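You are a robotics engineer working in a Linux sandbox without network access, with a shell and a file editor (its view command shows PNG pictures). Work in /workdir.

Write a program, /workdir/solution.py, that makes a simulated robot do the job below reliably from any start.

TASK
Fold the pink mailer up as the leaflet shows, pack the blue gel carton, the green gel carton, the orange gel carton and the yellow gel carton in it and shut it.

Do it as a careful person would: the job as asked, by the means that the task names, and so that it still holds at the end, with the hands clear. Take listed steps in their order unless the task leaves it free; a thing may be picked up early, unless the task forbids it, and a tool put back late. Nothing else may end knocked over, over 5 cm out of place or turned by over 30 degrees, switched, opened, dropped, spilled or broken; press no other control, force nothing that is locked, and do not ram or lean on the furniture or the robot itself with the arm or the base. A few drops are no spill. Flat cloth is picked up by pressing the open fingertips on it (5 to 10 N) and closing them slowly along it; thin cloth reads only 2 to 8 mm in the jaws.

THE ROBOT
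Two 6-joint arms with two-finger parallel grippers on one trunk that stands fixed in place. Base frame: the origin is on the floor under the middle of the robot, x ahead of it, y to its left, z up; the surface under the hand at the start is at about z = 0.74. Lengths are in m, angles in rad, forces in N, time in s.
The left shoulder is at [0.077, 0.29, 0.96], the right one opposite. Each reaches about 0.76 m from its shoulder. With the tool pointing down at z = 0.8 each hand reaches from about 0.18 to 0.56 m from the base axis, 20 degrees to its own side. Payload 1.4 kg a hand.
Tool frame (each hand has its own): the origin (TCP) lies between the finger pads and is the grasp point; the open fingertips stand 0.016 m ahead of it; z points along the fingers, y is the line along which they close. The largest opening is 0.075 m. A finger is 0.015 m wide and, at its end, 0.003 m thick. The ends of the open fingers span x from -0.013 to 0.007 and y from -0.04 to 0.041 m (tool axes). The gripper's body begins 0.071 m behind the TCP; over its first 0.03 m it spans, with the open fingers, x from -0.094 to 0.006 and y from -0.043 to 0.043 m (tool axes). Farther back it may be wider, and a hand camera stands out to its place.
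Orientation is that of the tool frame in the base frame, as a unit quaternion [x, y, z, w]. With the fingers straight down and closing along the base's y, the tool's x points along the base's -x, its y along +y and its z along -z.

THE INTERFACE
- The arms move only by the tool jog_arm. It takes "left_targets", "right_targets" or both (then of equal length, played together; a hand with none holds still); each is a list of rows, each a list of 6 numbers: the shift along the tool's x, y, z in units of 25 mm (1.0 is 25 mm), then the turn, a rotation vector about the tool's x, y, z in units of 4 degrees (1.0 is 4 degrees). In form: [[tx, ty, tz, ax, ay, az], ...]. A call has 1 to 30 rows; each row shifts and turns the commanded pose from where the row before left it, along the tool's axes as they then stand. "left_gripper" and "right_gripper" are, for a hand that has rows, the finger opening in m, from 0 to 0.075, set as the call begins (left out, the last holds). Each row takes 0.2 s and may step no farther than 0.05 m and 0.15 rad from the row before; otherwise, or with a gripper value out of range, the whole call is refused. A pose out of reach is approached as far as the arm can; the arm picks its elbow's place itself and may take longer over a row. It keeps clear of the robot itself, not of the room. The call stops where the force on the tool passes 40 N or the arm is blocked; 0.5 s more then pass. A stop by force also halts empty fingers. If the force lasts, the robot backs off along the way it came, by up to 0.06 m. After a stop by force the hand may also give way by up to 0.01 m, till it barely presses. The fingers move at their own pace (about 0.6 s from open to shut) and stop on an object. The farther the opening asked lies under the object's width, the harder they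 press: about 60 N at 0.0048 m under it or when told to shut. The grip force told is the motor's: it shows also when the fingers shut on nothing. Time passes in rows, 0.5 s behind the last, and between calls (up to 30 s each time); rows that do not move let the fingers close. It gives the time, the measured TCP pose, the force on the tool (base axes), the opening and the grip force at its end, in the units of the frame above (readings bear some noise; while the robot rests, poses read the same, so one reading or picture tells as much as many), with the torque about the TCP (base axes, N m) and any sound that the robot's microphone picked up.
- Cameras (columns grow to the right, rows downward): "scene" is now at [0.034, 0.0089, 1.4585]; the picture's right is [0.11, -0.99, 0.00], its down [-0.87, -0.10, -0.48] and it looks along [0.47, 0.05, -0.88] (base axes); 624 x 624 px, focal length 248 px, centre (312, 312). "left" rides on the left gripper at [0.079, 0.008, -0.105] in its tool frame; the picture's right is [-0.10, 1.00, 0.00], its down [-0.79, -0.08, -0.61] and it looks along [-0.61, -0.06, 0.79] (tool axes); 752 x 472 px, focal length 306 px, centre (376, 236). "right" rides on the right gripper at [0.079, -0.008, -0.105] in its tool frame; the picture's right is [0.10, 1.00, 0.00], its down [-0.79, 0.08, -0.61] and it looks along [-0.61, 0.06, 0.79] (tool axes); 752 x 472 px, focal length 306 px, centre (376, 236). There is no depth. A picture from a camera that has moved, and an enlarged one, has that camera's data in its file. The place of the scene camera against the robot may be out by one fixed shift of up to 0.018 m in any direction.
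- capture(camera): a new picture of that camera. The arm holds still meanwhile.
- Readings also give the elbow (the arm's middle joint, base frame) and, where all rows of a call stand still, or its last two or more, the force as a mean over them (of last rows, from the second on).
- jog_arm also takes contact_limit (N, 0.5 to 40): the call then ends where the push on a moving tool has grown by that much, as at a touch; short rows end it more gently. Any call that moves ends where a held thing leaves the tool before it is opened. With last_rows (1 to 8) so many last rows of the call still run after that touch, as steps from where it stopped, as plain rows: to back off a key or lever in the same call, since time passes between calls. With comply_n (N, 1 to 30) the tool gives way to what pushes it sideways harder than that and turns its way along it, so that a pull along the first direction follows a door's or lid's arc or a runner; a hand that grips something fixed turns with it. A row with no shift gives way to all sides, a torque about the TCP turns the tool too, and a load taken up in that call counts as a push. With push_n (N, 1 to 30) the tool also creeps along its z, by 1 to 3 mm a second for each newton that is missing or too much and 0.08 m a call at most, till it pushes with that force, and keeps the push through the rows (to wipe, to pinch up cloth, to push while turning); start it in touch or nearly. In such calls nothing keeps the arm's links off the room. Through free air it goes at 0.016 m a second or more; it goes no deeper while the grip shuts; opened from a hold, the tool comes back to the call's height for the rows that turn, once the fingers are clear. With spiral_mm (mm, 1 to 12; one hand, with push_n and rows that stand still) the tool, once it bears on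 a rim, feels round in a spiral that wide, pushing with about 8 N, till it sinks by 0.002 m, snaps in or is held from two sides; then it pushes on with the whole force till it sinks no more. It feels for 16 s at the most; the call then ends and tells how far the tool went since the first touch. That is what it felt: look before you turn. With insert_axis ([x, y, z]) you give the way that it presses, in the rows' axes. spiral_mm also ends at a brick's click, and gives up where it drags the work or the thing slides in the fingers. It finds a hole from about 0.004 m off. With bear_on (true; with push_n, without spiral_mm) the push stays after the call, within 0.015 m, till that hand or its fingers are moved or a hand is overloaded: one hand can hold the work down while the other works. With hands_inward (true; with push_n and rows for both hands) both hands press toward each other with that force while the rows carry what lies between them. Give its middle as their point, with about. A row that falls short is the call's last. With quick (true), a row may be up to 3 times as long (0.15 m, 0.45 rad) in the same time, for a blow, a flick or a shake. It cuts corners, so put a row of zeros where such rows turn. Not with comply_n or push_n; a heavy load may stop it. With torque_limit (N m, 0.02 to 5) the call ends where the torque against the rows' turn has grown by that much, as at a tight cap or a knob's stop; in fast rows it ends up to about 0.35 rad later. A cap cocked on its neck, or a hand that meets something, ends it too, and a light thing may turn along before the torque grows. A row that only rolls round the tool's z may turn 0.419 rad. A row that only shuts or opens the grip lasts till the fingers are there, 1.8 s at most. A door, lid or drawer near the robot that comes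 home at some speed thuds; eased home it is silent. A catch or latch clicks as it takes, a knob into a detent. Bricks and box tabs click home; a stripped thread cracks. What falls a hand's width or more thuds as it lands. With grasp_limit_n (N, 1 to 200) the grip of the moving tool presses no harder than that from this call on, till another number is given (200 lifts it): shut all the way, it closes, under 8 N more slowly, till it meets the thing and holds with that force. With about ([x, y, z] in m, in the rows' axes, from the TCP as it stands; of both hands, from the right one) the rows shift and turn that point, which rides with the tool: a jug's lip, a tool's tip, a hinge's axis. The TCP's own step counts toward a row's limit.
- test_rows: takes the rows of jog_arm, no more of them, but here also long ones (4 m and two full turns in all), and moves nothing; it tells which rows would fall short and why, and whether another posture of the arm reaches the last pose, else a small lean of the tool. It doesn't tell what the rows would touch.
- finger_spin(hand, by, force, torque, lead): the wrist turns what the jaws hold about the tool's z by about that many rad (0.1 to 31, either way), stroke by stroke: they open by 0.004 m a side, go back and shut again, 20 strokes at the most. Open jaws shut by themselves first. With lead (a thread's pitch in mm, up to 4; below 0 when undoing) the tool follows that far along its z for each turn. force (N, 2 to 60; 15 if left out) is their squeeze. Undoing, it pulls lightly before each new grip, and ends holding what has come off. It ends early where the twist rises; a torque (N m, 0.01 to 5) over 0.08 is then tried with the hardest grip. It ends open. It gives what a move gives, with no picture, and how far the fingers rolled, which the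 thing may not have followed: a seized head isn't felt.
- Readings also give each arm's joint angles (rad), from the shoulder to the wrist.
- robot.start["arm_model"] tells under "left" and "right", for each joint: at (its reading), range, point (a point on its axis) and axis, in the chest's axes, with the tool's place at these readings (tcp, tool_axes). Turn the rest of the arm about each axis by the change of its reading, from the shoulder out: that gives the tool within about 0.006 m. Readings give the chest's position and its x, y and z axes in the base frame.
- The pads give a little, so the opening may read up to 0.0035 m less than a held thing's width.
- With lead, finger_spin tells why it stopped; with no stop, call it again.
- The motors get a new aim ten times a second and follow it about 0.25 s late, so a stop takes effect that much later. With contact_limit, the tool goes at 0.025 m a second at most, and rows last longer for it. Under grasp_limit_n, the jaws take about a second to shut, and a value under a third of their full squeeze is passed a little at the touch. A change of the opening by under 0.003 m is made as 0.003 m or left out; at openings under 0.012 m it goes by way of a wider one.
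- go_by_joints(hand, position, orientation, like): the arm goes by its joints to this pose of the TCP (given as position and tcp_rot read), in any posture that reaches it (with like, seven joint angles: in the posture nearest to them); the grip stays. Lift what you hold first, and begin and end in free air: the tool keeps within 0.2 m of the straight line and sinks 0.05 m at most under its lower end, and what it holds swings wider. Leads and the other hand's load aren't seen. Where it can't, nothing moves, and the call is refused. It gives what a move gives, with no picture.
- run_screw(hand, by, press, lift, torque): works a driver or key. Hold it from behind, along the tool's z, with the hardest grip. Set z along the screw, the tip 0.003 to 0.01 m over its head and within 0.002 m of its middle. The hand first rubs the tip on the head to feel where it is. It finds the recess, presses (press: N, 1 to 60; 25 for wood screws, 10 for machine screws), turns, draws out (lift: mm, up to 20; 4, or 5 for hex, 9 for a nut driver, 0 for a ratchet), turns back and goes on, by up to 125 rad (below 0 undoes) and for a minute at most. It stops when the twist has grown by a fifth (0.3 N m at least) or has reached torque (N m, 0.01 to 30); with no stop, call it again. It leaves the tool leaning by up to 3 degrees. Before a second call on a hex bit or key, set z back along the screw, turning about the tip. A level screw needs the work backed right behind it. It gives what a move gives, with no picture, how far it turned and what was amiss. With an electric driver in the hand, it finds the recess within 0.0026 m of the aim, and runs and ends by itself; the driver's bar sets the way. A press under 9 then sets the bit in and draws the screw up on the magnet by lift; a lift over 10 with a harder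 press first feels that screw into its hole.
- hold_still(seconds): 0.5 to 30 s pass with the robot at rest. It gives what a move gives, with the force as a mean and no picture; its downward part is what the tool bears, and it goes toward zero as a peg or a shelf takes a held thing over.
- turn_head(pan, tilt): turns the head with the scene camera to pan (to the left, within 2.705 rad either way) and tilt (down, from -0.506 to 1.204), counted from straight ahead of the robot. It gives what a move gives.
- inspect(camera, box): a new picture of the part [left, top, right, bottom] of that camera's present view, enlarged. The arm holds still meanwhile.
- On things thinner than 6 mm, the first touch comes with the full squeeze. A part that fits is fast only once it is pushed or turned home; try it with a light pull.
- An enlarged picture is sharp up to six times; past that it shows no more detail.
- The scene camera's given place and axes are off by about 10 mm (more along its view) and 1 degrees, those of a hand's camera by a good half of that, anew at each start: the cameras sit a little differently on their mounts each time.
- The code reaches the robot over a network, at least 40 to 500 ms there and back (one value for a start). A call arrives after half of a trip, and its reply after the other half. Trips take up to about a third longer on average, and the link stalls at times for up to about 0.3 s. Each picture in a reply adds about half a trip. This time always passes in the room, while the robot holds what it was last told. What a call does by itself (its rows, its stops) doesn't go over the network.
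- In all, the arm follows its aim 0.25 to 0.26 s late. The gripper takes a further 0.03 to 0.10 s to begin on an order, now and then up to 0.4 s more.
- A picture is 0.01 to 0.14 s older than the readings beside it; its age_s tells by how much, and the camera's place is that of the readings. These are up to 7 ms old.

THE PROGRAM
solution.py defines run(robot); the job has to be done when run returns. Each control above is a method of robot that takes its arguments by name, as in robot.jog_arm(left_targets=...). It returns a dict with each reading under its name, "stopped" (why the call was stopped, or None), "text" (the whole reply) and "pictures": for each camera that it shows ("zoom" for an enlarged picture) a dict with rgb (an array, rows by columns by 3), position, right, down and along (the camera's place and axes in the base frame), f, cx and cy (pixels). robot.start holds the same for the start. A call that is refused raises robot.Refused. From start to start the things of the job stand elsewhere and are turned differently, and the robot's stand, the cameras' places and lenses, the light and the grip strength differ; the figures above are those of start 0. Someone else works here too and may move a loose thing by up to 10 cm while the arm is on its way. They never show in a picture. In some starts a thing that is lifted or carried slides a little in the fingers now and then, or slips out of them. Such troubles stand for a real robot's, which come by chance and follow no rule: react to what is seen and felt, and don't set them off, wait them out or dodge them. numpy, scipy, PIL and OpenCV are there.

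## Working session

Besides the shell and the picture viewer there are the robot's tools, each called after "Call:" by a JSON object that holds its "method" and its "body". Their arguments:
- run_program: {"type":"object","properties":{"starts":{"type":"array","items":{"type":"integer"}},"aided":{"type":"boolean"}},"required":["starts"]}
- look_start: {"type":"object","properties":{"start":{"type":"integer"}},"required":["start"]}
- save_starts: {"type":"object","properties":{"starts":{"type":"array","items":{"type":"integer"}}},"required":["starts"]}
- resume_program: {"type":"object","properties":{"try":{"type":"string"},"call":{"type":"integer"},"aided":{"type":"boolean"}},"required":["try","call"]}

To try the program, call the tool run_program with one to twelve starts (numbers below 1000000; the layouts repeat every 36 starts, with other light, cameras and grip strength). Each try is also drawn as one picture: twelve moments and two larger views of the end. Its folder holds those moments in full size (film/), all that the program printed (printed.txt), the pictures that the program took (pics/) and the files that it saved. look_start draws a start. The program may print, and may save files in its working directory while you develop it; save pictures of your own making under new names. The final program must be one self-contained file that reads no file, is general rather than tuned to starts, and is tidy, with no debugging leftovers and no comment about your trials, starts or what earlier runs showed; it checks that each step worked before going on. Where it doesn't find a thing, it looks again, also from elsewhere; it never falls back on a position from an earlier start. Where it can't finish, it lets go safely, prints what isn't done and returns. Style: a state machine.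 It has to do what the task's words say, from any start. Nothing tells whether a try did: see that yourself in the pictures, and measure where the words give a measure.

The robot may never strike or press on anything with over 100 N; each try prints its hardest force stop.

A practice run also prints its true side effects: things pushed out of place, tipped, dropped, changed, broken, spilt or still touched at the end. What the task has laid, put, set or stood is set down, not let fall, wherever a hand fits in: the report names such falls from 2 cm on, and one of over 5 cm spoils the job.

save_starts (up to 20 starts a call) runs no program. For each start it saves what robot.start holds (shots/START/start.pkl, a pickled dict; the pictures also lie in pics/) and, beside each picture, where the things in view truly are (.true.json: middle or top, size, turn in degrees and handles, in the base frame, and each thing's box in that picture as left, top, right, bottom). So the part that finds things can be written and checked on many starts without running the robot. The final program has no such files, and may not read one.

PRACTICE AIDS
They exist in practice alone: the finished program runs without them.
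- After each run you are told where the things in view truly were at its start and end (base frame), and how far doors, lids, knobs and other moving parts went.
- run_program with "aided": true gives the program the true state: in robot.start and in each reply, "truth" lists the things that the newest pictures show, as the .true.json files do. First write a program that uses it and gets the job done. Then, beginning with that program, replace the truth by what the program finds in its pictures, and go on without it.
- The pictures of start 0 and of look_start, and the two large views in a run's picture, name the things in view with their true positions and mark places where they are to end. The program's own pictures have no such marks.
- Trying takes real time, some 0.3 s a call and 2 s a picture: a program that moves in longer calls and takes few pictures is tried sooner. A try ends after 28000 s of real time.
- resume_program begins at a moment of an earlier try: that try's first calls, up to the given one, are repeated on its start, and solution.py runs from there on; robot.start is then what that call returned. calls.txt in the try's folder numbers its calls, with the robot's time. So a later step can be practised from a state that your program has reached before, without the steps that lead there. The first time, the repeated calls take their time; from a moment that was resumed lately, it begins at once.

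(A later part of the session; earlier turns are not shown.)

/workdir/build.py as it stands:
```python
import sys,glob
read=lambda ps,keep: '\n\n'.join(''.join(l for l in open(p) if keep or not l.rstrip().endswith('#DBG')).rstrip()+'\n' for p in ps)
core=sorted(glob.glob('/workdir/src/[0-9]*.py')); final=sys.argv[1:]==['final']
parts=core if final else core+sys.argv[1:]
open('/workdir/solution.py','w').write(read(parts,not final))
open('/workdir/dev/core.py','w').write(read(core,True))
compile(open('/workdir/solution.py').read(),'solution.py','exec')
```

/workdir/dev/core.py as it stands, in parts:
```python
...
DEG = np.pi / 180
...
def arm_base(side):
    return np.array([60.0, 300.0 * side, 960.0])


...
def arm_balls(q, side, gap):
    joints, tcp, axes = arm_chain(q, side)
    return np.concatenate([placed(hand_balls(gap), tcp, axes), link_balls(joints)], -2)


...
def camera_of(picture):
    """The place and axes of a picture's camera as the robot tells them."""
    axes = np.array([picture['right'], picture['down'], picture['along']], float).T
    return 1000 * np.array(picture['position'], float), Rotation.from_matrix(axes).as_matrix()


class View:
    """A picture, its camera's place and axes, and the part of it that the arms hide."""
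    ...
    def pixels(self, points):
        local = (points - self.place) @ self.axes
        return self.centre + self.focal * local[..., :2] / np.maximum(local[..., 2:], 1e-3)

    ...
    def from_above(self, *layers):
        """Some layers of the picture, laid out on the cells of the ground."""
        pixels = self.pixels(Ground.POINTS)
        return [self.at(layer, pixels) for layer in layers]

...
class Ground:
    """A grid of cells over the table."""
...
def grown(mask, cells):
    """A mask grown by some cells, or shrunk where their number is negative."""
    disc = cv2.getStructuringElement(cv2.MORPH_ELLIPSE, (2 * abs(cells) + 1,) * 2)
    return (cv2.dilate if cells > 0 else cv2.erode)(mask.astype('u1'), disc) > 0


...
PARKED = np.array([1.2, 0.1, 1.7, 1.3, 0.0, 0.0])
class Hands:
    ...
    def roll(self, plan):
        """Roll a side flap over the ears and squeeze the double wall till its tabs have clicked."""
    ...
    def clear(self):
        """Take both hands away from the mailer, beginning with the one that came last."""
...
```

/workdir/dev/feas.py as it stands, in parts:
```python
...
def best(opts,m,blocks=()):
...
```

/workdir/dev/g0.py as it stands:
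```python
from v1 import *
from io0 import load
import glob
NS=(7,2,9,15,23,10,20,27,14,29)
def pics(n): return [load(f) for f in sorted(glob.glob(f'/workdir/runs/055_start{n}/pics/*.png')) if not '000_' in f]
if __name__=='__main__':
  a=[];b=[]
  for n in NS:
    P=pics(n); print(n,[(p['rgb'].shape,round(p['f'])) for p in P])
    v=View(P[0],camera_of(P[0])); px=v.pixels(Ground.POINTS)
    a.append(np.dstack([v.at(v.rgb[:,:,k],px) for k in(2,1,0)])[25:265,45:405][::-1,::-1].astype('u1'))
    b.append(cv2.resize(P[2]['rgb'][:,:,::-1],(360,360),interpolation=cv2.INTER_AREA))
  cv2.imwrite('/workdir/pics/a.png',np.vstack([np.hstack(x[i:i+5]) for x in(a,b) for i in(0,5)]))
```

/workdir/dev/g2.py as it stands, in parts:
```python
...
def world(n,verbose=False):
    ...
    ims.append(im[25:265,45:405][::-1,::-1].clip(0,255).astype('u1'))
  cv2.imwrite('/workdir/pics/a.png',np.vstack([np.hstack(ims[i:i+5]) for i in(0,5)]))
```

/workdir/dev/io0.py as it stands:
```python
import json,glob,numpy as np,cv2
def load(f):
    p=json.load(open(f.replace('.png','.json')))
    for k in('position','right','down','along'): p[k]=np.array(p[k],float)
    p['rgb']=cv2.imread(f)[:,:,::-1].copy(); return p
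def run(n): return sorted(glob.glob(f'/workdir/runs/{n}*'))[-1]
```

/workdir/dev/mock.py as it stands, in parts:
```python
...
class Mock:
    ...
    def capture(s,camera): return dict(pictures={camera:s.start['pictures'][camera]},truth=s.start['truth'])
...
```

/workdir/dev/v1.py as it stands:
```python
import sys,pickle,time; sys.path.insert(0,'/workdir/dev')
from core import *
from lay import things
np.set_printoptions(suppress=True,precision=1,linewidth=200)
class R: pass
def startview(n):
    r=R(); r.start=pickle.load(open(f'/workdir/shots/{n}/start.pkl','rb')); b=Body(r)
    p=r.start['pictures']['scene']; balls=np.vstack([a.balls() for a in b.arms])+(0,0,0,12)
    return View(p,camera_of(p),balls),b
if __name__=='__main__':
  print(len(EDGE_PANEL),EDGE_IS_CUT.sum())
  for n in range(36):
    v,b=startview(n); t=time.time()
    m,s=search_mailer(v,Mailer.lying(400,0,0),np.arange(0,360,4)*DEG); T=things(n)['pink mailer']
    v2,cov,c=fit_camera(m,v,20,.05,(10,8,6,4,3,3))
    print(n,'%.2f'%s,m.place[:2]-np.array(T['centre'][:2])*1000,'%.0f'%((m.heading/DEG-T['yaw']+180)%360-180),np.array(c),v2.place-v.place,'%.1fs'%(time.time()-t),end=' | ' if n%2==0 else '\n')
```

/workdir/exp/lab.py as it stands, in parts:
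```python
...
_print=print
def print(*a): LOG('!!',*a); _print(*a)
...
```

Call:
{"method": "resume_program", "body": {"try": "058_start9", "call": 440, "aided": true}}

```text
start 9: the program ran to its end; ended at 860 s after 11 calls; force stops 0; side effects: none; picture: runs/059_start9/film.png
truly, at the start (base frame, m): pink mailer middle [0.357, 0.334, 0.741], turned -11.0 degrees; blue gel carton middle [0.678, 0.097, 0.766], turned 144.0 degrees; pink mailer inside top [0.358, 0.338, 0.743], turned -11.0 degrees; green gel carton middle [0.634, 0.043, 0.766], turned 139.0 degrees; orange gel carton middle [0.59, -0.011, 0.766], turned 142.0 degrees; yellow gel carton middle [0.545, -0.065, 0.766], turned 138.0 degrees; pink mailer back wall middle [0.376, 0.43, 0.741], turned to -0.0 degrees (shut 90.0, open 0.0); pink mailer front wall middle [0.338, 0.238, 0.741], turned to 0.0 degrees (shut 90.0, open 0.0); pink mailer left outer wall middle [0.22, 0.362, 0.741], turned to 0.0 degrees (shut 90.0, open 0.0); pink mailer right outer wall middle [0.494, 0.307, 0.741], turned to 0.0 degrees (shut 90.0, open 0.0); pink mailer left back ear middle [0.244, 0.455, 0.741], turned to 0.0 degrees (shut 90.0, open 0.0); pink mailer right back ear middle [0.508, 0.403, 0.741], turned to 0.0 degrees (shut 90.0, open 0.0); pink mailer left wall top middle [0.185, 0.368, 0.741], turned to 0.0 degrees (shut 90.0, open 0.0); pink mailer lid middle [0.395, 0.525, 0.741], turned to 0.0 degrees (shut 90.0, open 0.0); pink mailer left front ear middle [0.206, 0.266, 0.741], turned to -0.0 degrees (shut 90.0, open 0.0); pink mailer right wall top middle [0.528, 0.3, 0.741], turned to 0.0 degrees (shut 90.0, open 0.0)
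truly, at the end (base frame, m): pink mailer middle [0.374, 0.199, 0.741], turned -80.0 degrees; blue gel carton middle [0.678, 0.097, 0.766], turned 144.0 degrees; pink mailer inside top [0.378, 0.2, 0.743], turned -80.0 degrees; green gel carton middle [0.634, 0.043, 0.766], turned 139.0 degrees; orange gel carton middle [0.59, -0.011, 0.766], turned 142.0 degrees; yellow gel carton middle [0.545, -0.065, 0.766], turned 138.0 degrees; teal face towel middle [0.217, 0.738, 0.762], its own corners [[0.231, 0.855, 0.745], [0.24, 0.721, 0.743], [0.285, 0.761, 0.753], [0.067, 0.748, 0.743]], 24% lying open; pink mailer left inner wall middle [0.338, 0.403, 0.753], turned to 20.5 degrees (shut 90.0, open 0.0); pink mailer left wall top middle [0.344, 0.371, 0.742], turned to 0.5 degrees (shut 90.0, open 0.0); pink mailer left front ear middle [0.312, 0.295, 0.778], turned to 88.9 degrees (shut 90.0, open 0.0); pink mailer left outer wall middle [0.35, 0.337, 0.742], turned to 0.1 degrees (shut 90.0, open 0.0); pink mailer left lid wing middle [0.458, 0.336, 0.865], turned to 0.2 degrees (shut 90.0, open 0.0); pink mailer left back ear middle [0.425, 0.345, 0.77], turned to 0.2 degrees (shut 90.0, open 0.0); pink mailer front wall middle [0.302, 0.186, 0.772], turned to 76.7 degrees (shut 90.0, open 0.0)
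truly, parts that move: pink mailer back wall turns from 90 (shut) to 0 (open) degrees: -0 at the start, -0 to 77.6 on the way, 72 at the end; pink mailer front wall turns from 90 (shut) to 0 (open) degrees: 0 at the start, 0 to 85.7 on the way, 76.7 at the end; pink mailer left outer wall turns from 90 (shut) to 0 (open) degrees: 0 at the start, -0.1 to 0.5 on the way, 0.1 at the end; pink mailer right outer wall turns from 90 (shut) to 0 (open) degrees: 0 at the start, -0.1 to 0.1 on the way, 0 at the end; pink mailer left back ear turns from 90 (shut) to 0 (open) degrees: 0 at the start, 0 to 0.2 on the way, 0.2 at the end; pink mailer right back ear turns from 90 (shut) to 0 (open) degrees: 0 at the start, -1.2 to 0 on the way, -1.2 at the end; pink mailer left wall top turns from 90 (shut) to 0 (open) degrees: 0 at the start, 0 to 4.6 on the way, 0.5 at the end; pink mailer lid turns from 90 (shut) to 0 (open) degrees: 0 at the start, -0.3 to 0 on the way, -0.3 at the end
start M bluegelcarton inside greengelcarton orangegelcarton yellowgelcarton tealfacetowel Li=20 Lt=0 LFE=89 Lo=0 Llidw=0 LBE=0 F=77
scene M bluegelcarton inside greengelcarton orangegelcarton yellowgelcarton tealfacetowel Li=20 Lt=0 LFE=89 Lo=0 Llidw=0 LBE=0 F=77
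[200, 200, 420, 420] M bluegelcarton inside greengelcarton orangegelcarton yellowgelcarton tealfacetowel Li=20 Lt=0 LFE=89 Lo=0 Llidw=0 LBE=0 F=77
[220, 230, 290, 300] M bluegelcarton inside greengelcarton orangegelcarton yellowgelcarton tealfacetowel Li=20 Lt=0 LFE=89 Lo=0 Llidw=0 LBE=0 F=77
[290, 230, 360, 300] M bluegelcarton inside greengelcarton orangegelcarton yellowgelcarton tealfacetowel Li=20 Lt=0 LFE=89 Lo=0 Llidw=0 LBE=0 F=77
[220, 290, 290, 360] M bluegelcarton inside greengelcarton orangegelcarton yellowgelcarton tealfacetowel Li=20 Lt=0 LFE=89 Lo=0 Llidw=0 LBE=0 F=77
[290, 290, 360, 360] M bluegelcarton inside greengelcarton orangegelcarton yellowgelcarton tealfacetowel Li=20 Lt=0 LFE=89 Lo=0 Llidw=0 LBE=0 F=77
left M bluegelcarton inside greengelcarton orangegelcarton yellowgelcarton tealfacetowel Li=20 Lt=0 LFE=89 Lo=0 Llidw=0 LBE=0 F=77
right M bluegelcarton inside greengelcarton orangegelcarton yellowgelcarton tealfacetowel Li=20 Lt=0 LFE=89 Lo=0 Llidw=0 LBE=0 F=77
hold M bluegelcarton inside greengelcarton orangegelcarton yellowgelcarton tealfacetowel Li=20 Lt=0 LFE=89 Lo=0 Llidw=0 LBE=0 F=77
jog M bluegelcarton inside greengelcarton orangegelcarton yellowgelcarton tealfacetowel Li=20 Lt=0 LFE=89 Lo=0 Llidw=0 LBE=0 F=77 []
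jog M bluegelcarton inside greengelcarton orangegelcarton yellowgelcarton tealfacetowel Li=20 Lt=0 LFE=89 Lo=0 Llidw=0 LBE=0 F=77 []
```

```bash
cd /workdir && cat > exp/t.py <<'E'
def run(robot):
    r=robot.start; _print({k:v for k,v in r.items() if k.startswith('right_')})
    robot.capture(camera='scene'); robot.capture(camera='right')
E
python3 build.py exp/lab.py exp/t.py
```

```text
(no output)
```

Call:
{"method": "resume_program", "body": {"try": "058_start9", "call": 452}}

```text
start 9: the program ran to its end; ended at 875 s after 2 calls; force stops 1, the hardest at 40 N; side effects: box is still touched; picture: runs/060_start9/film.png
truly, at the start (base frame, m): pink mailer middle [0.357, 0.334, 0.741], turned -11.0 degrees; blue gel carton middle [0.678, 0.097, 0.766], turned 144.0 degrees; pink mailer inside top [0.358, 0.338, 0.743], turned -11.0 degrees; green gel carton middle [0.634, 0.043, 0.766], turned 139.0 degrees; orange gel carton middle [0.59, -0.011, 0.766], turned 142.0 degrees; yellow gel carton middle [0.545, -0.065, 0.766], turned 138.0 degrees; pink mailer back wall middle [0.376, 0.43, 0.741], turned to -0.0 degrees (shut 90.0, open 0.0); pink mailer front wall middle [0.338, 0.238, 0.741], turned to 0.0 degrees (shut 90.0, open 0.0); pink mailer left outer wall middle [0.22, 0.362, 0.741], turned to 0.0 degrees (shut 90.0, open 0.0); pink mailer right outer wall middle [0.494, 0.307, 0.741], turned to 0.0 degrees (shut 90.0, open 0.0); pink mailer left back ear middle [0.244, 0.455, 0.741], turned to 0.0 degrees (shut 90.0, open 0.0); pink mailer right back ear middle [0.508, 0.403, 0.741], turned to 0.0 degrees (shut 90.0, open 0.0); pink mailer left wall top middle [0.185, 0.368, 0.741], turned to 0.0 degrees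 (shut 90.0, open 0.0); pink mailer lid middle [0.395, 0.525, 0.741], turned to 0.0 degrees (shut 90.0, open 0.0); pink mailer left front ear middle [0.206, 0.266, 0.741], turned to -0.0 degrees (shut 90.0, open 0.0); pink mailer right wall top middle [0.528, 0.3, 0.741], turned to 0.0 degrees (shut 90.0, open 0.0)
truly, at the end (base frame, m): pink mailer middle [0.374, 0.199, 0.741], turned -80.0 degrees; blue gel carton middle [0.678, 0.097, 0.766], turned 144.0 degrees; pink mailer inside top [0.378, 0.2, 0.743], turned -80.0 degrees; green gel carton middle [0.634, 0.043, 0.766], turned 139.0 degrees; orange gel carton middle [0.59, -0.011, 0.766], turned 142.0 degrees; yellow gel carton middle [0.545, -0.065, 0.766], turned 138.0 degrees; pink mailer left front ear middle [0.312, 0.295, 0.778], turned to 88.9 degrees (shut 90.0, open 0.0); pink mailer left outer wall middle [0.35, 0.337, 0.742], turned to 0.1 degrees (shut 90.0, open 0.0); pink mailer front wall middle [0.302, 0.187, 0.772], turned to 76.7 degrees (shut 90.0, open 0.0); pink mailer left wall top middle [0.344, 0.371, 0.742], turned to 0.5 degrees (shut 90.0, open 0.0); pink mailer left back ear middle [0.426, 0.345, 0.77], turned to 0.2 degrees (shut 90.0, open 0.0); pink mailer back wall middle [0.449, 0.212, 0.772], turned to 72.0 degrees (shut 90.0, open 0.0); pink mailer left inner wall middle [0.339, 0.403, 0.753], turned to 20.5 degrees (shut 90.0, open 0.0); pink mailer right front ear middle [0.349, 0.087, 0.778], turned to 87.2 degrees (shut 90.0, open 0.0); pink mailer left lid wing middle [0.459, 0.336, 0.865], turned to 0.2 degrees (shut 90.0, open 0.0); pink mailer lid middle [0.479, 0.218, 0.863], turned to -0.3 degrees (shut 90.0, open 0.0)
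truly, parts that move: pink mailer back wall turns from 90 (shut) to 0 (open) degrees: -0 at the start, -0 to 72 on the way, 72 at the end; pink mailer front wall turns from 90 (shut) to 0 (open) degrees: 0 at the start, 0 to 76.7 on the way, 76.7 at the end; pink mailer left outer wall turns from 90 (shut) to 0 (open) degrees: 0 at the start, 0 to 0.1 on the way, 0.1 at the end; pink mailer right outer wall turns from 90 (shut) to 0 (open) degrees: 0 at the start, 0 to 0 on the way, 0 at the end; pink mailer left back ear turns from 90 (shut) to 0 (open) degrees: 0 at the start, 0 to 0.2 on the way, 0.2 at the end; pink mailer right back ear turns from 90 (shut) to 0 (open) degrees: 0 at the start, 0 to 0 on the way, 0 at the end; pink mailer left wall top turns from 90 (shut) to 0 (open) degrees: 0 at the start, 0 to 0.5 on the way, 0.5 at the end; pink mailer lid turns from 90 (shut) to 0 (open) degrees: 0 at the start, -0.3 to 0 on the way, -0.3 at the end
{'right_position': [0.379, -0.5021, 0.9461], 'right_tcp_rot': [0.248, 0.951, 0.126, 0.132], 'right_wrist_force': [1.5, -1.2, 0.4], 'right_ft_torque': [0.05, -0.01, 0.05], 'right_finger_gap': 0.0, 'right_finger_force': 0.0, 'right_joint angles': [-0.695, 0.445, 0.0, 1.428, 1.131, 1.23, -0.159], 'right_elbow': [0.1629, -0.385, 1.1979]}
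```

```bash
cd /workdir && ls runs/060_start9/pics; python3 - <<'E'
import sys; sys.path.insert(0,'dev')
import numpy as np,cv2,glob
from io0 import load
from core import *
f=sorted(glob.glob('runs/060_start9/pics/*scene.png'))[-1]; p=load(f); v=View(p,camera_of(p))
im=cv2.resize(cv2.imread(f),None,fx=1.5,fy=1.5,interpolation=cv2.INTER_CUBIC)
for x in range(200,1001,100):
    for y in range(-800,801,100):
        for z,c in((740,(0,0,255)),(0,(255,0,0))):
            px=(v.pixels(np.array([x,y,z]))+.5)*1.5
            if z==740 or (x%200==0 and y%200==0): cv2.circle(im,tuple(px.astype(int)),2,c,-1)
            if z==0 and x%200==0 and y%400==0: cv2.putText(im,f'{x},{y}',tuple(px.astype(int)),0,.35,c)
g=sorted(glob.glob('runs/060_start9/pics/*right.png'))[-1]; r=cv2.imread(g); r=cv2.copyMakeBorder(r,0,im.shape[0]-r.shape[0],0,0,0)
cv2.imwrite('pics/a.png',np.hstack([im,r]))
E
```

```text
507_scene.json
507_scene.png
508_right.json
508_right.png
```

View /workdir/pics/a.png

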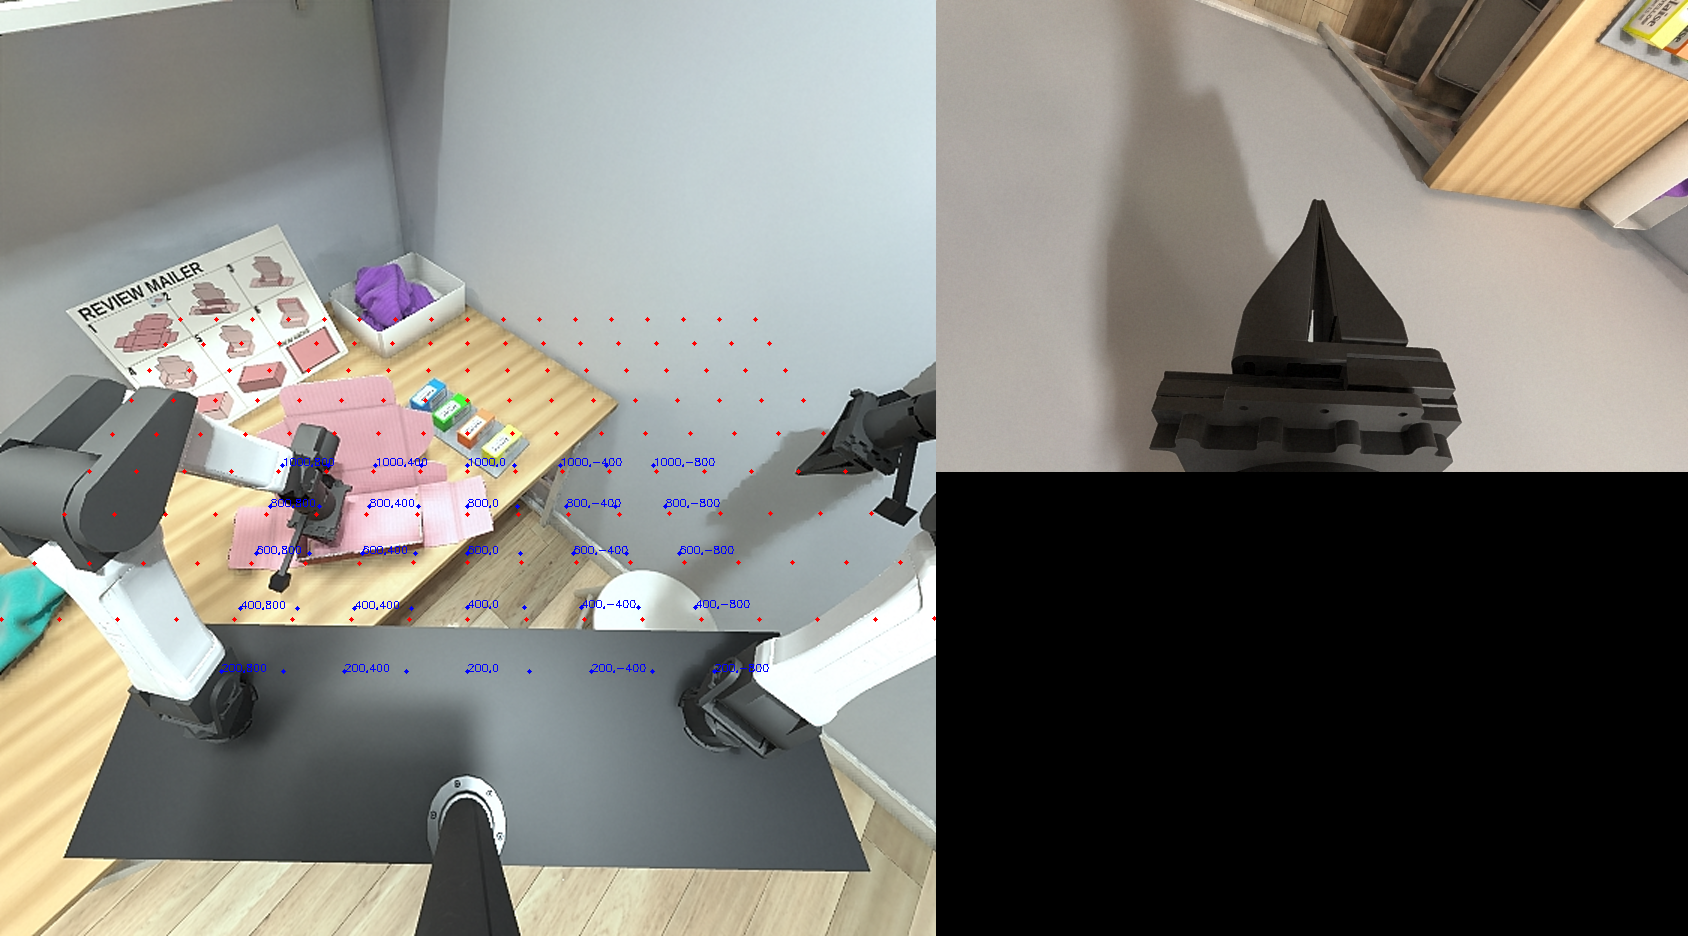

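```bash
cd /workdir && ls shots | tr '\n' ' '; ls shots/9 shots/9/pics; cat dev/g2.py; python3 - <<'E'
import sys; sys.path.insert(0,'dev')
import numpy as np,cv2,glob
from io0 import load
from core import *
tiles=[]
for n in range(36):
    f=glob.glob(f'shots/{n}/pics/*scene.png')[0]; p=load(f); v=View(p,camera_of(p))
    im=cv2.imread(f).copy()
    for s in(1,-1):
        a=np.linspace(0,6.3,60); P=np.c_[60+400*np.cos(a),300*s+400*np.sin(a),0*a]
        cv2.polylines(im,[v.pixels(P).astype('i4')],False,(255,0,0),2)
    im=cv2.resize(im[60:],(310,280),interpolation=cv2.INTER_AREA); cv2.putText(im,str(n),(5,20),0,.7,(0,0,255),2); tiles.append(im)
cv2.imwrite('pics/a.png',np.vstack([np.hstack(tiles[i:i+6]) for i in range(0,36,6)]))
E
```

```text
0 1 10 11 12 13 14 15 16 17 18 19 2 20 21 22 23 24 25 26 27 28 29 3 30 31 32 33 34 35 4 5 6 7 8 9 shots/9:
pics
start.pkl

shots/9/pics:
000_left.json
000_left.png
000_left.true.json
000_right.json
000_right.png
000_right.true.json
000_scene.json
000_scene.png
000_scene.true.json
from g0 import *
PARK=np.vstack([arm_balls(PARKED*(s,1,1,1,1,1),s,75) for s in(1,-1)])+(0,0,0,10)
def world(n,verbose=False):
    T=things(n); t=T['pink mailer']
    if n in NS: P=pics(n); v=View(P[0],camera_of(P[0]),PARK); z=View(P[1],camera_of(P[1]),PARK); z2=View(P[2],camera_of(P[2]),PARK)
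    else: z=z2=v=startview(n)[0]
    m=Mailer.lying(t['centre'][0]*1000,t['centre'][1]*1000,t['yaw']*DEG)
    _,z,_,c=fit_camera(m,z,(20,DEG),(30,20,12,8,5,3,3) if n in NS else (12,8,5,3,3)); v=v.seen_from(z.place,z.axes); z2=z2.seen_from(z.place,z.axes)
    wood=wood_colour([v],m); out=''; cs=[]
    for col in COLOURS:
        tt=T.get(col+' gel carton')
        if not tt: continue
        cs.append(Block(np.array(tt['centre'])*1000,CARTON,tt['yaw']*DEG))
        for vv in (v,z2) if verbose else ():
            r=find_carton(vv,wood,col,TABLE+8,m)
            out+=' none' if not r else ' (%.0f,%.0f,%.0f°;%.1f)'%(*(r[0].middle-cs[-1].middle)[:2],(r[0].heading/DEG-tt['yaw']+90)%180-90,r[1])
    if verbose: print(n,wood.round(2).tolist(),out)
    S=Table(); S.tray=tray=tray_under(cs); S.cartons=dict(zip(COLOURS,cs)); S.survey(v,wood,m); return v,m,cs,tray,S
if __name__=='__main__':
  ims=[]
  for n in NS:
    v,m,cs,tray,S=world(n); px=v.pixels(Ground.POINTS); bare,top,h=S.dbg
    im=np.dstack([v.at(v.rgb[:,:,k],px) for k in(2,1,0)])
    im[h>0]=im[h>0]*.4+np.c_[0*h[h>0],255-h[h>0]*.8,h[h>0]*.8]*.6
    im[top^grown(top,-1)]=(255,0,0); im[bare^grown(bare,-1)]=(255,255,0); t=Ground.fill([box_corners(tray)])>0; im[t^grown(t,-1)]=(255,0,255)
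    ims.append(im[25:265,45:405][::-1,::-1].clip(0,255).astype('u1'))
  cv2.imwrite('/workdir/pics/a.png',np.vstack([np.hstack(ims[i:i+5]) for i in(0,5)]))
```

View /workdir/pics/a.png

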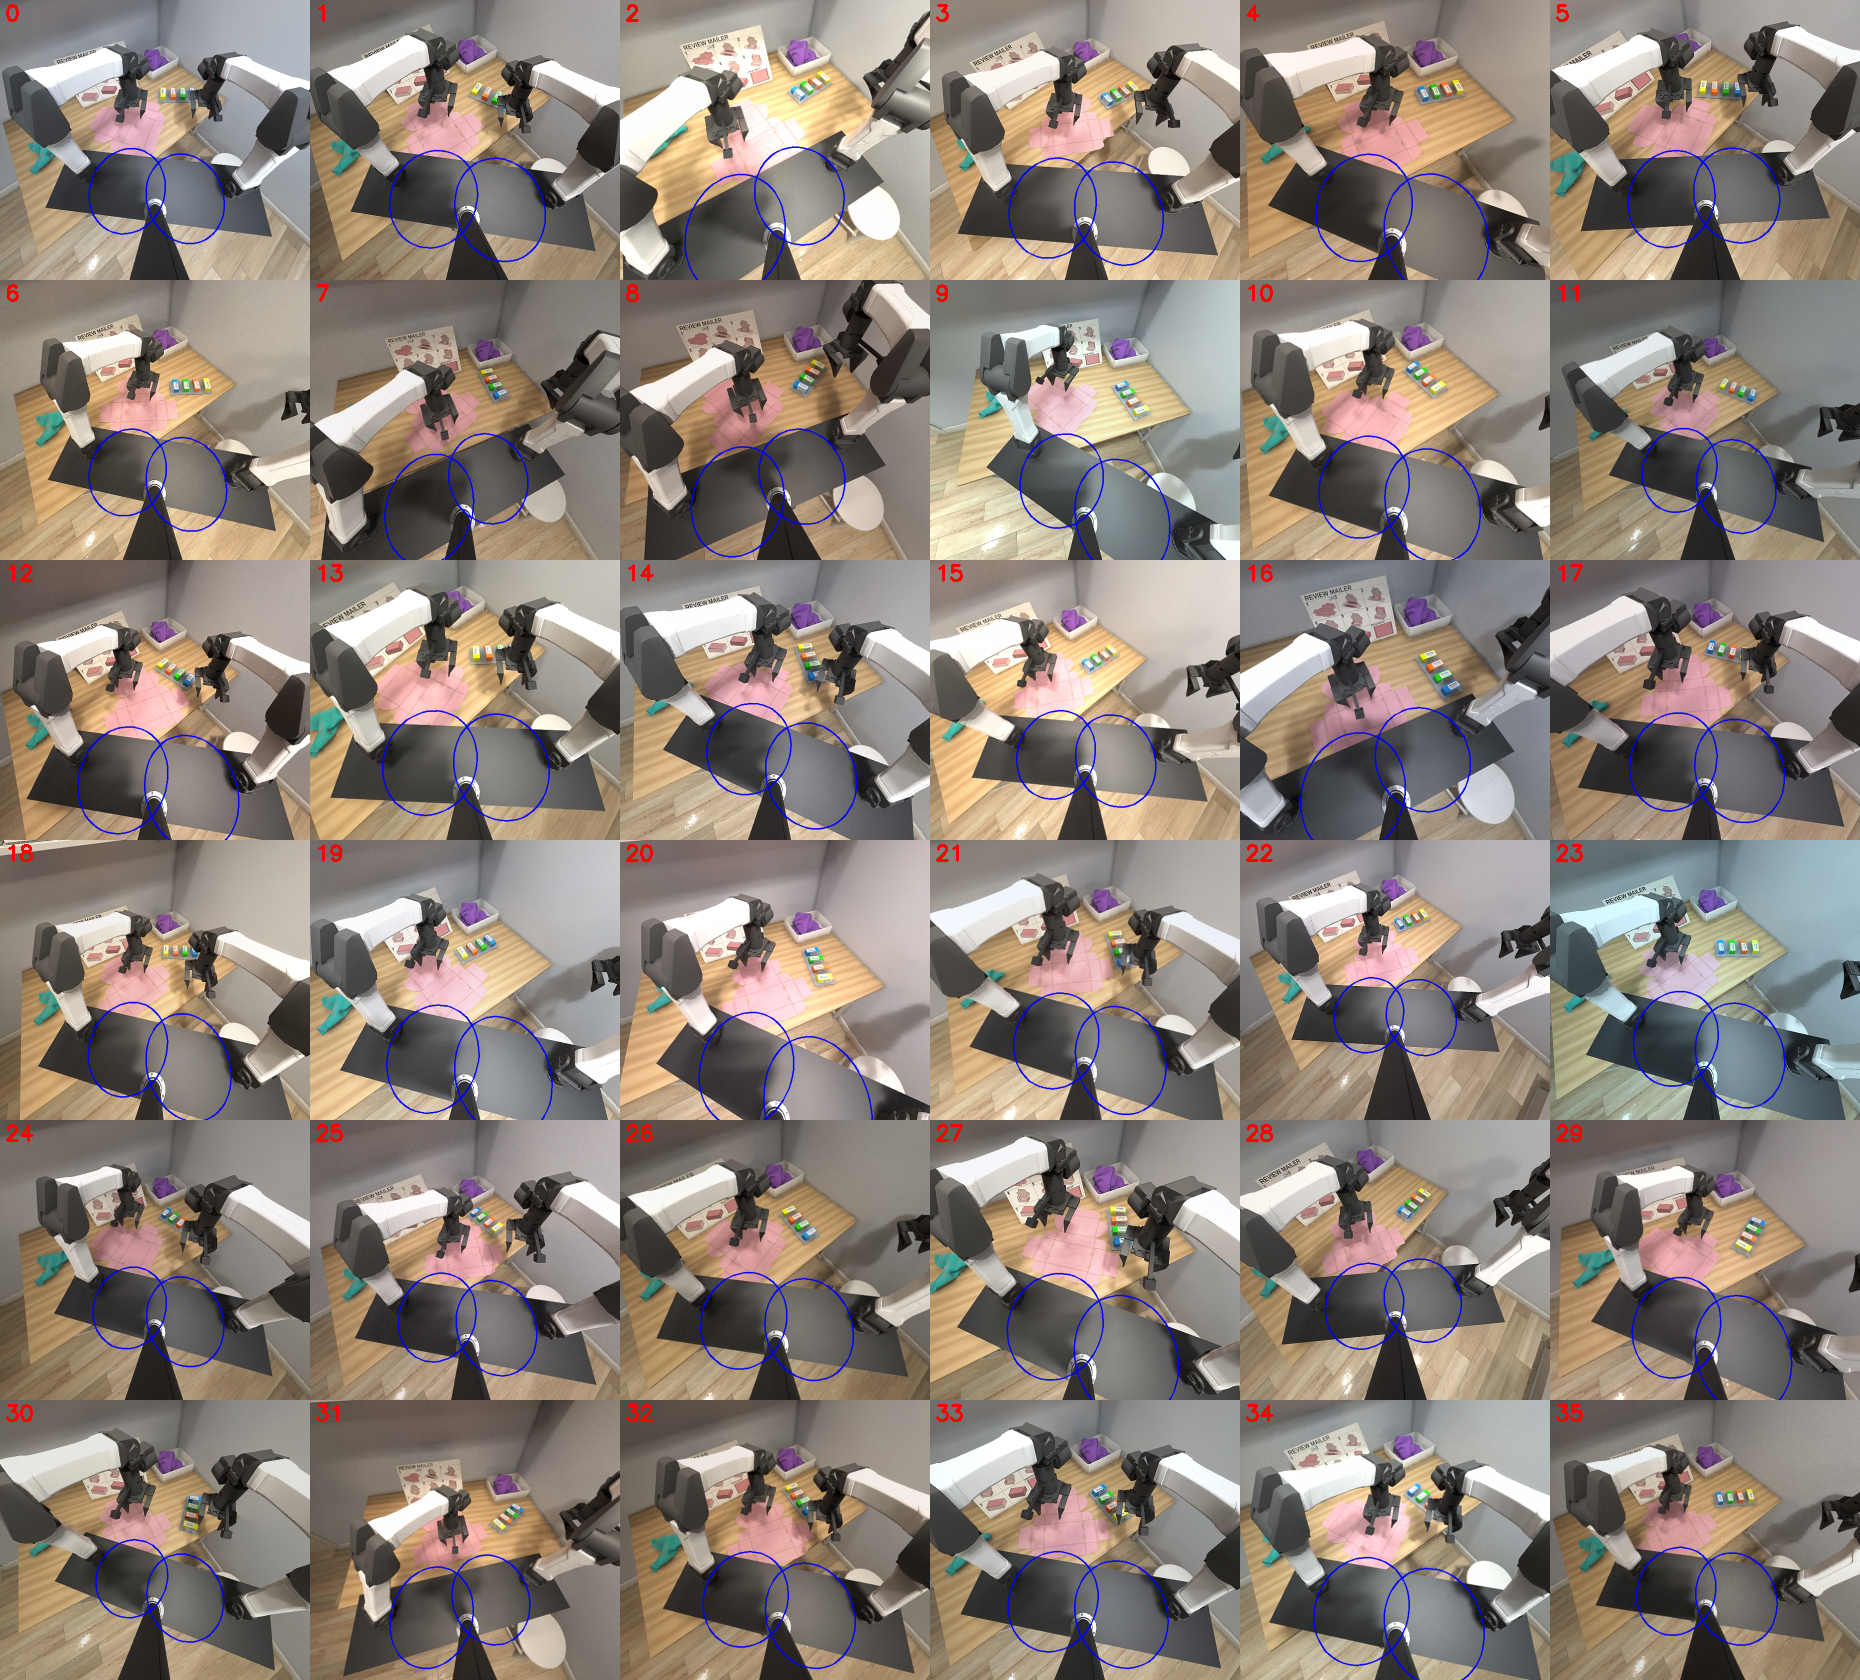

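```bash
cd /workdir && cat dev/g0.py; export OMP_NUM_THREADS=1; cat > dev/w1.py <<'E'
from g2 import *
def walls(bare,top,clear):
    rim=bare&~grown(top,-2)&grown(np.pad(clear[1:-1,1:-1],1),-4)
    pts=Ground.POINTS[rim][:,:2]; best=None
    allp=Ground.POINTS[top&~grown(top,-1)][:,:2]
    for a in np.arange(0,90,0.5)*DEG:
        N=np.c_[np.cos(a+np.arange(4)*np.pi/2),np.sin(a+np.arange(4)*np.pi/2)]; off=(allp@N.T).max(0)
        sc=np.exp(-0.5*((pts@N.T-off+4)/5)**2).sum(0)
        if best is None or sc.sum()>best[0]: best=sc.sum(),a,N,off,sc
    return best
b=arm_balls(PARKED*(-1,1,1,1,1,1),-1,75); d=b[:,:2]-arm_base(-1)[:2]; print('parked radius',(np.linalg.norm(d,axis=1)+b[:,3]).max(),'low',(b[:,2]-b[:,3]).min())
for n in range(36):
    v,m,cs,tray,S=world(n); bare,top,h=S.dbg; clear=v.from_above(v.open)[0]>0.99
    s,a,N,off,sc=walls(bare,top,clear); k=N[:,1].argmin() if abs(N[:,1]).max()>.9 else (N@(1,-1)).argmax()
    print(n,'ang %.1f'%(np.arctan2(N[k,1],N[k,0])/DEG),'shoulder dist %.0f'%(off[k]-N[k]@arm_base(-1)[:2]),'parked room %.0f'%(off[k]-b[:,:2]@N[k]-b[:,3]).min(),np.roll(sc,-k).round())
E
cd dev && python3 w1.py
```

```text
from v1 import *
from io0 import load
import glob
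NS=(7,2,9,15,23,10,20,27,14,29)
def pics(n): return [load(f) for f in sorted(glob.glob(f'/workdir/runs/055_start{n}/pics/*.png')) if not '000_' in f]
if __name__=='__main__':
  a=[];b=[]
  for n in NS:
    P=pics(n); print(n,[(p['rgb'].shape,round(p['f'])) for p in P])
    v=View(P[0],camera_of(P[0])); px=v.pixels(Ground.POINTS)
    a.append(np.dstack([v.at(v.rgb[:,:,k],px) for k in(2,1,0)])[25:265,45:405][::-1,::-1].astype('u1'))
    b.append(cv2.resize(P[2]['rgb'][:,:,::-1],(360,360),interpolation=cv2.INTER_AREA))
  cv2.imwrite('/workdir/pics/a.png',np.vstack([np.hstack(x[i:i+5]) for x in(a,b) for i in(0,5)]))
parked radius 410.54300034496936 low 965.54126
0 ang -75.5 shoulder dist 142 parked room -266 [  0.  33.   0. 279.]
1 ang -76.5 shoulder dist 53 parked room -354 [ 26.  45.   0. 242.]
2 ang -91.0 shoulder dist 487 parked room 104 [ 99. 271. 119.  11.]
3 ang -46.0 shoulder dist 629 parked room 248 [ 91. 174.   0. 118.]
4 ang -44.5 shoulder dist 543 parked room 166 [178.   0.   0. 385.]
5 ang -72.5 shoulder dist 40 parked room -370 [303. 296.   0. 310.]
6 ang -45.0 shoulder dist 546 parked room 167 [182. 211.   0. 414.]
7 ang -90.0 shoulder dist 444 parked room 59 [124. 255.   0.   0.]
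8 ang -70.5 shoulder dist 378 parked room -32 [131. 127. 112. 298.]
9 ang -44.0 shoulder dist 503 parked room 127 [193.  71.   0. 460.]
10 ang -44.5 shoulder dist 546 parked room 169 [206. 234.   0. 394.]
11 ang -44.0 shoulder dist 502 parked room 126 [151.  75.   0. 429.]
12 ang -32.0 shoulder dist 745 parked room 408 [ 42. 222.   0.  91.]
13 ang -73.5 shoulder dist 116 parked room -293 [  2. 111. 165. 197.]
14 ang -45.0 shoulder dist 495 parked room 116 [195. 197.   0. 345.]
15 ang -44.5 shoulder dist 494 parked room 116 [214. 182.   0. 417.]
16 ang -77.0 shoulder dist 511 parked room 104 [ 30. 128.  78. 155.]
17 ang -40.5 shoulder dist 600 parked room 234 [46. 78.  0. 55.]
18 ang -36.0 shoulder dist 312 parked room -39 [100. 437.   0. 106.]
19 ang -44.5 shoulder dist 496 parked room 118 [155. 108.   0. 379.]
20 ang -44.5 shoulder dist 497 parked room 119 [157. 194.   0. 407.]
21 ang -75.5 shoulder dist 38 parked room -370 [ 67.  27.   0. 187.]
22 ang -45.0 shoulder dist 588 parked room 209 [222.  23.   0.  57.]
23 ang -45.0 shoulder dist 489 parked room 110 [220. 129.   0. 378.]
24 ang -79.0 shoulder dist -142 parked room -546 [ 82.  69.   1. 194.]
25 ang -70.0 shoulder dist 54 parked room -357 [312. 125.   0.  69.]
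26 ang -45.0 shoulder dist 540 parked room 161 [178.  71.   0. 413.]
27 ang -45.5 shoulder dist 435 parked room 55 [207. 187.  15. 323.]
28 ang -45.0 shoulder dist 588 parked room 209 [215.   2.   0.  73.]
29 ang -44.5 shoulder dist 495 parked room 118 [177. 239.   0. 402.]
30 ang -39.5 shoulder dist 511 parked room 148 [ 42.  74.   0. 153.]
31 ang -90.0 shoulder dist 396 parked room 11 [ 90. 216.  61.   1.]
32 ang -78.5 shoulder dist 13 parked room -393 [ 59.  16.   0. 153.]
33 ang -37.0 shoulder dist 606 parked room 251 [ 11. 136.   0. 149.]
34 ang -83.0 shoulder dist -179 parked room -578 [326.  14.   0. 325.]
35 ang -45.0 shoulder dist 535 parked room 156 [215.  95.   0. 351.]
```

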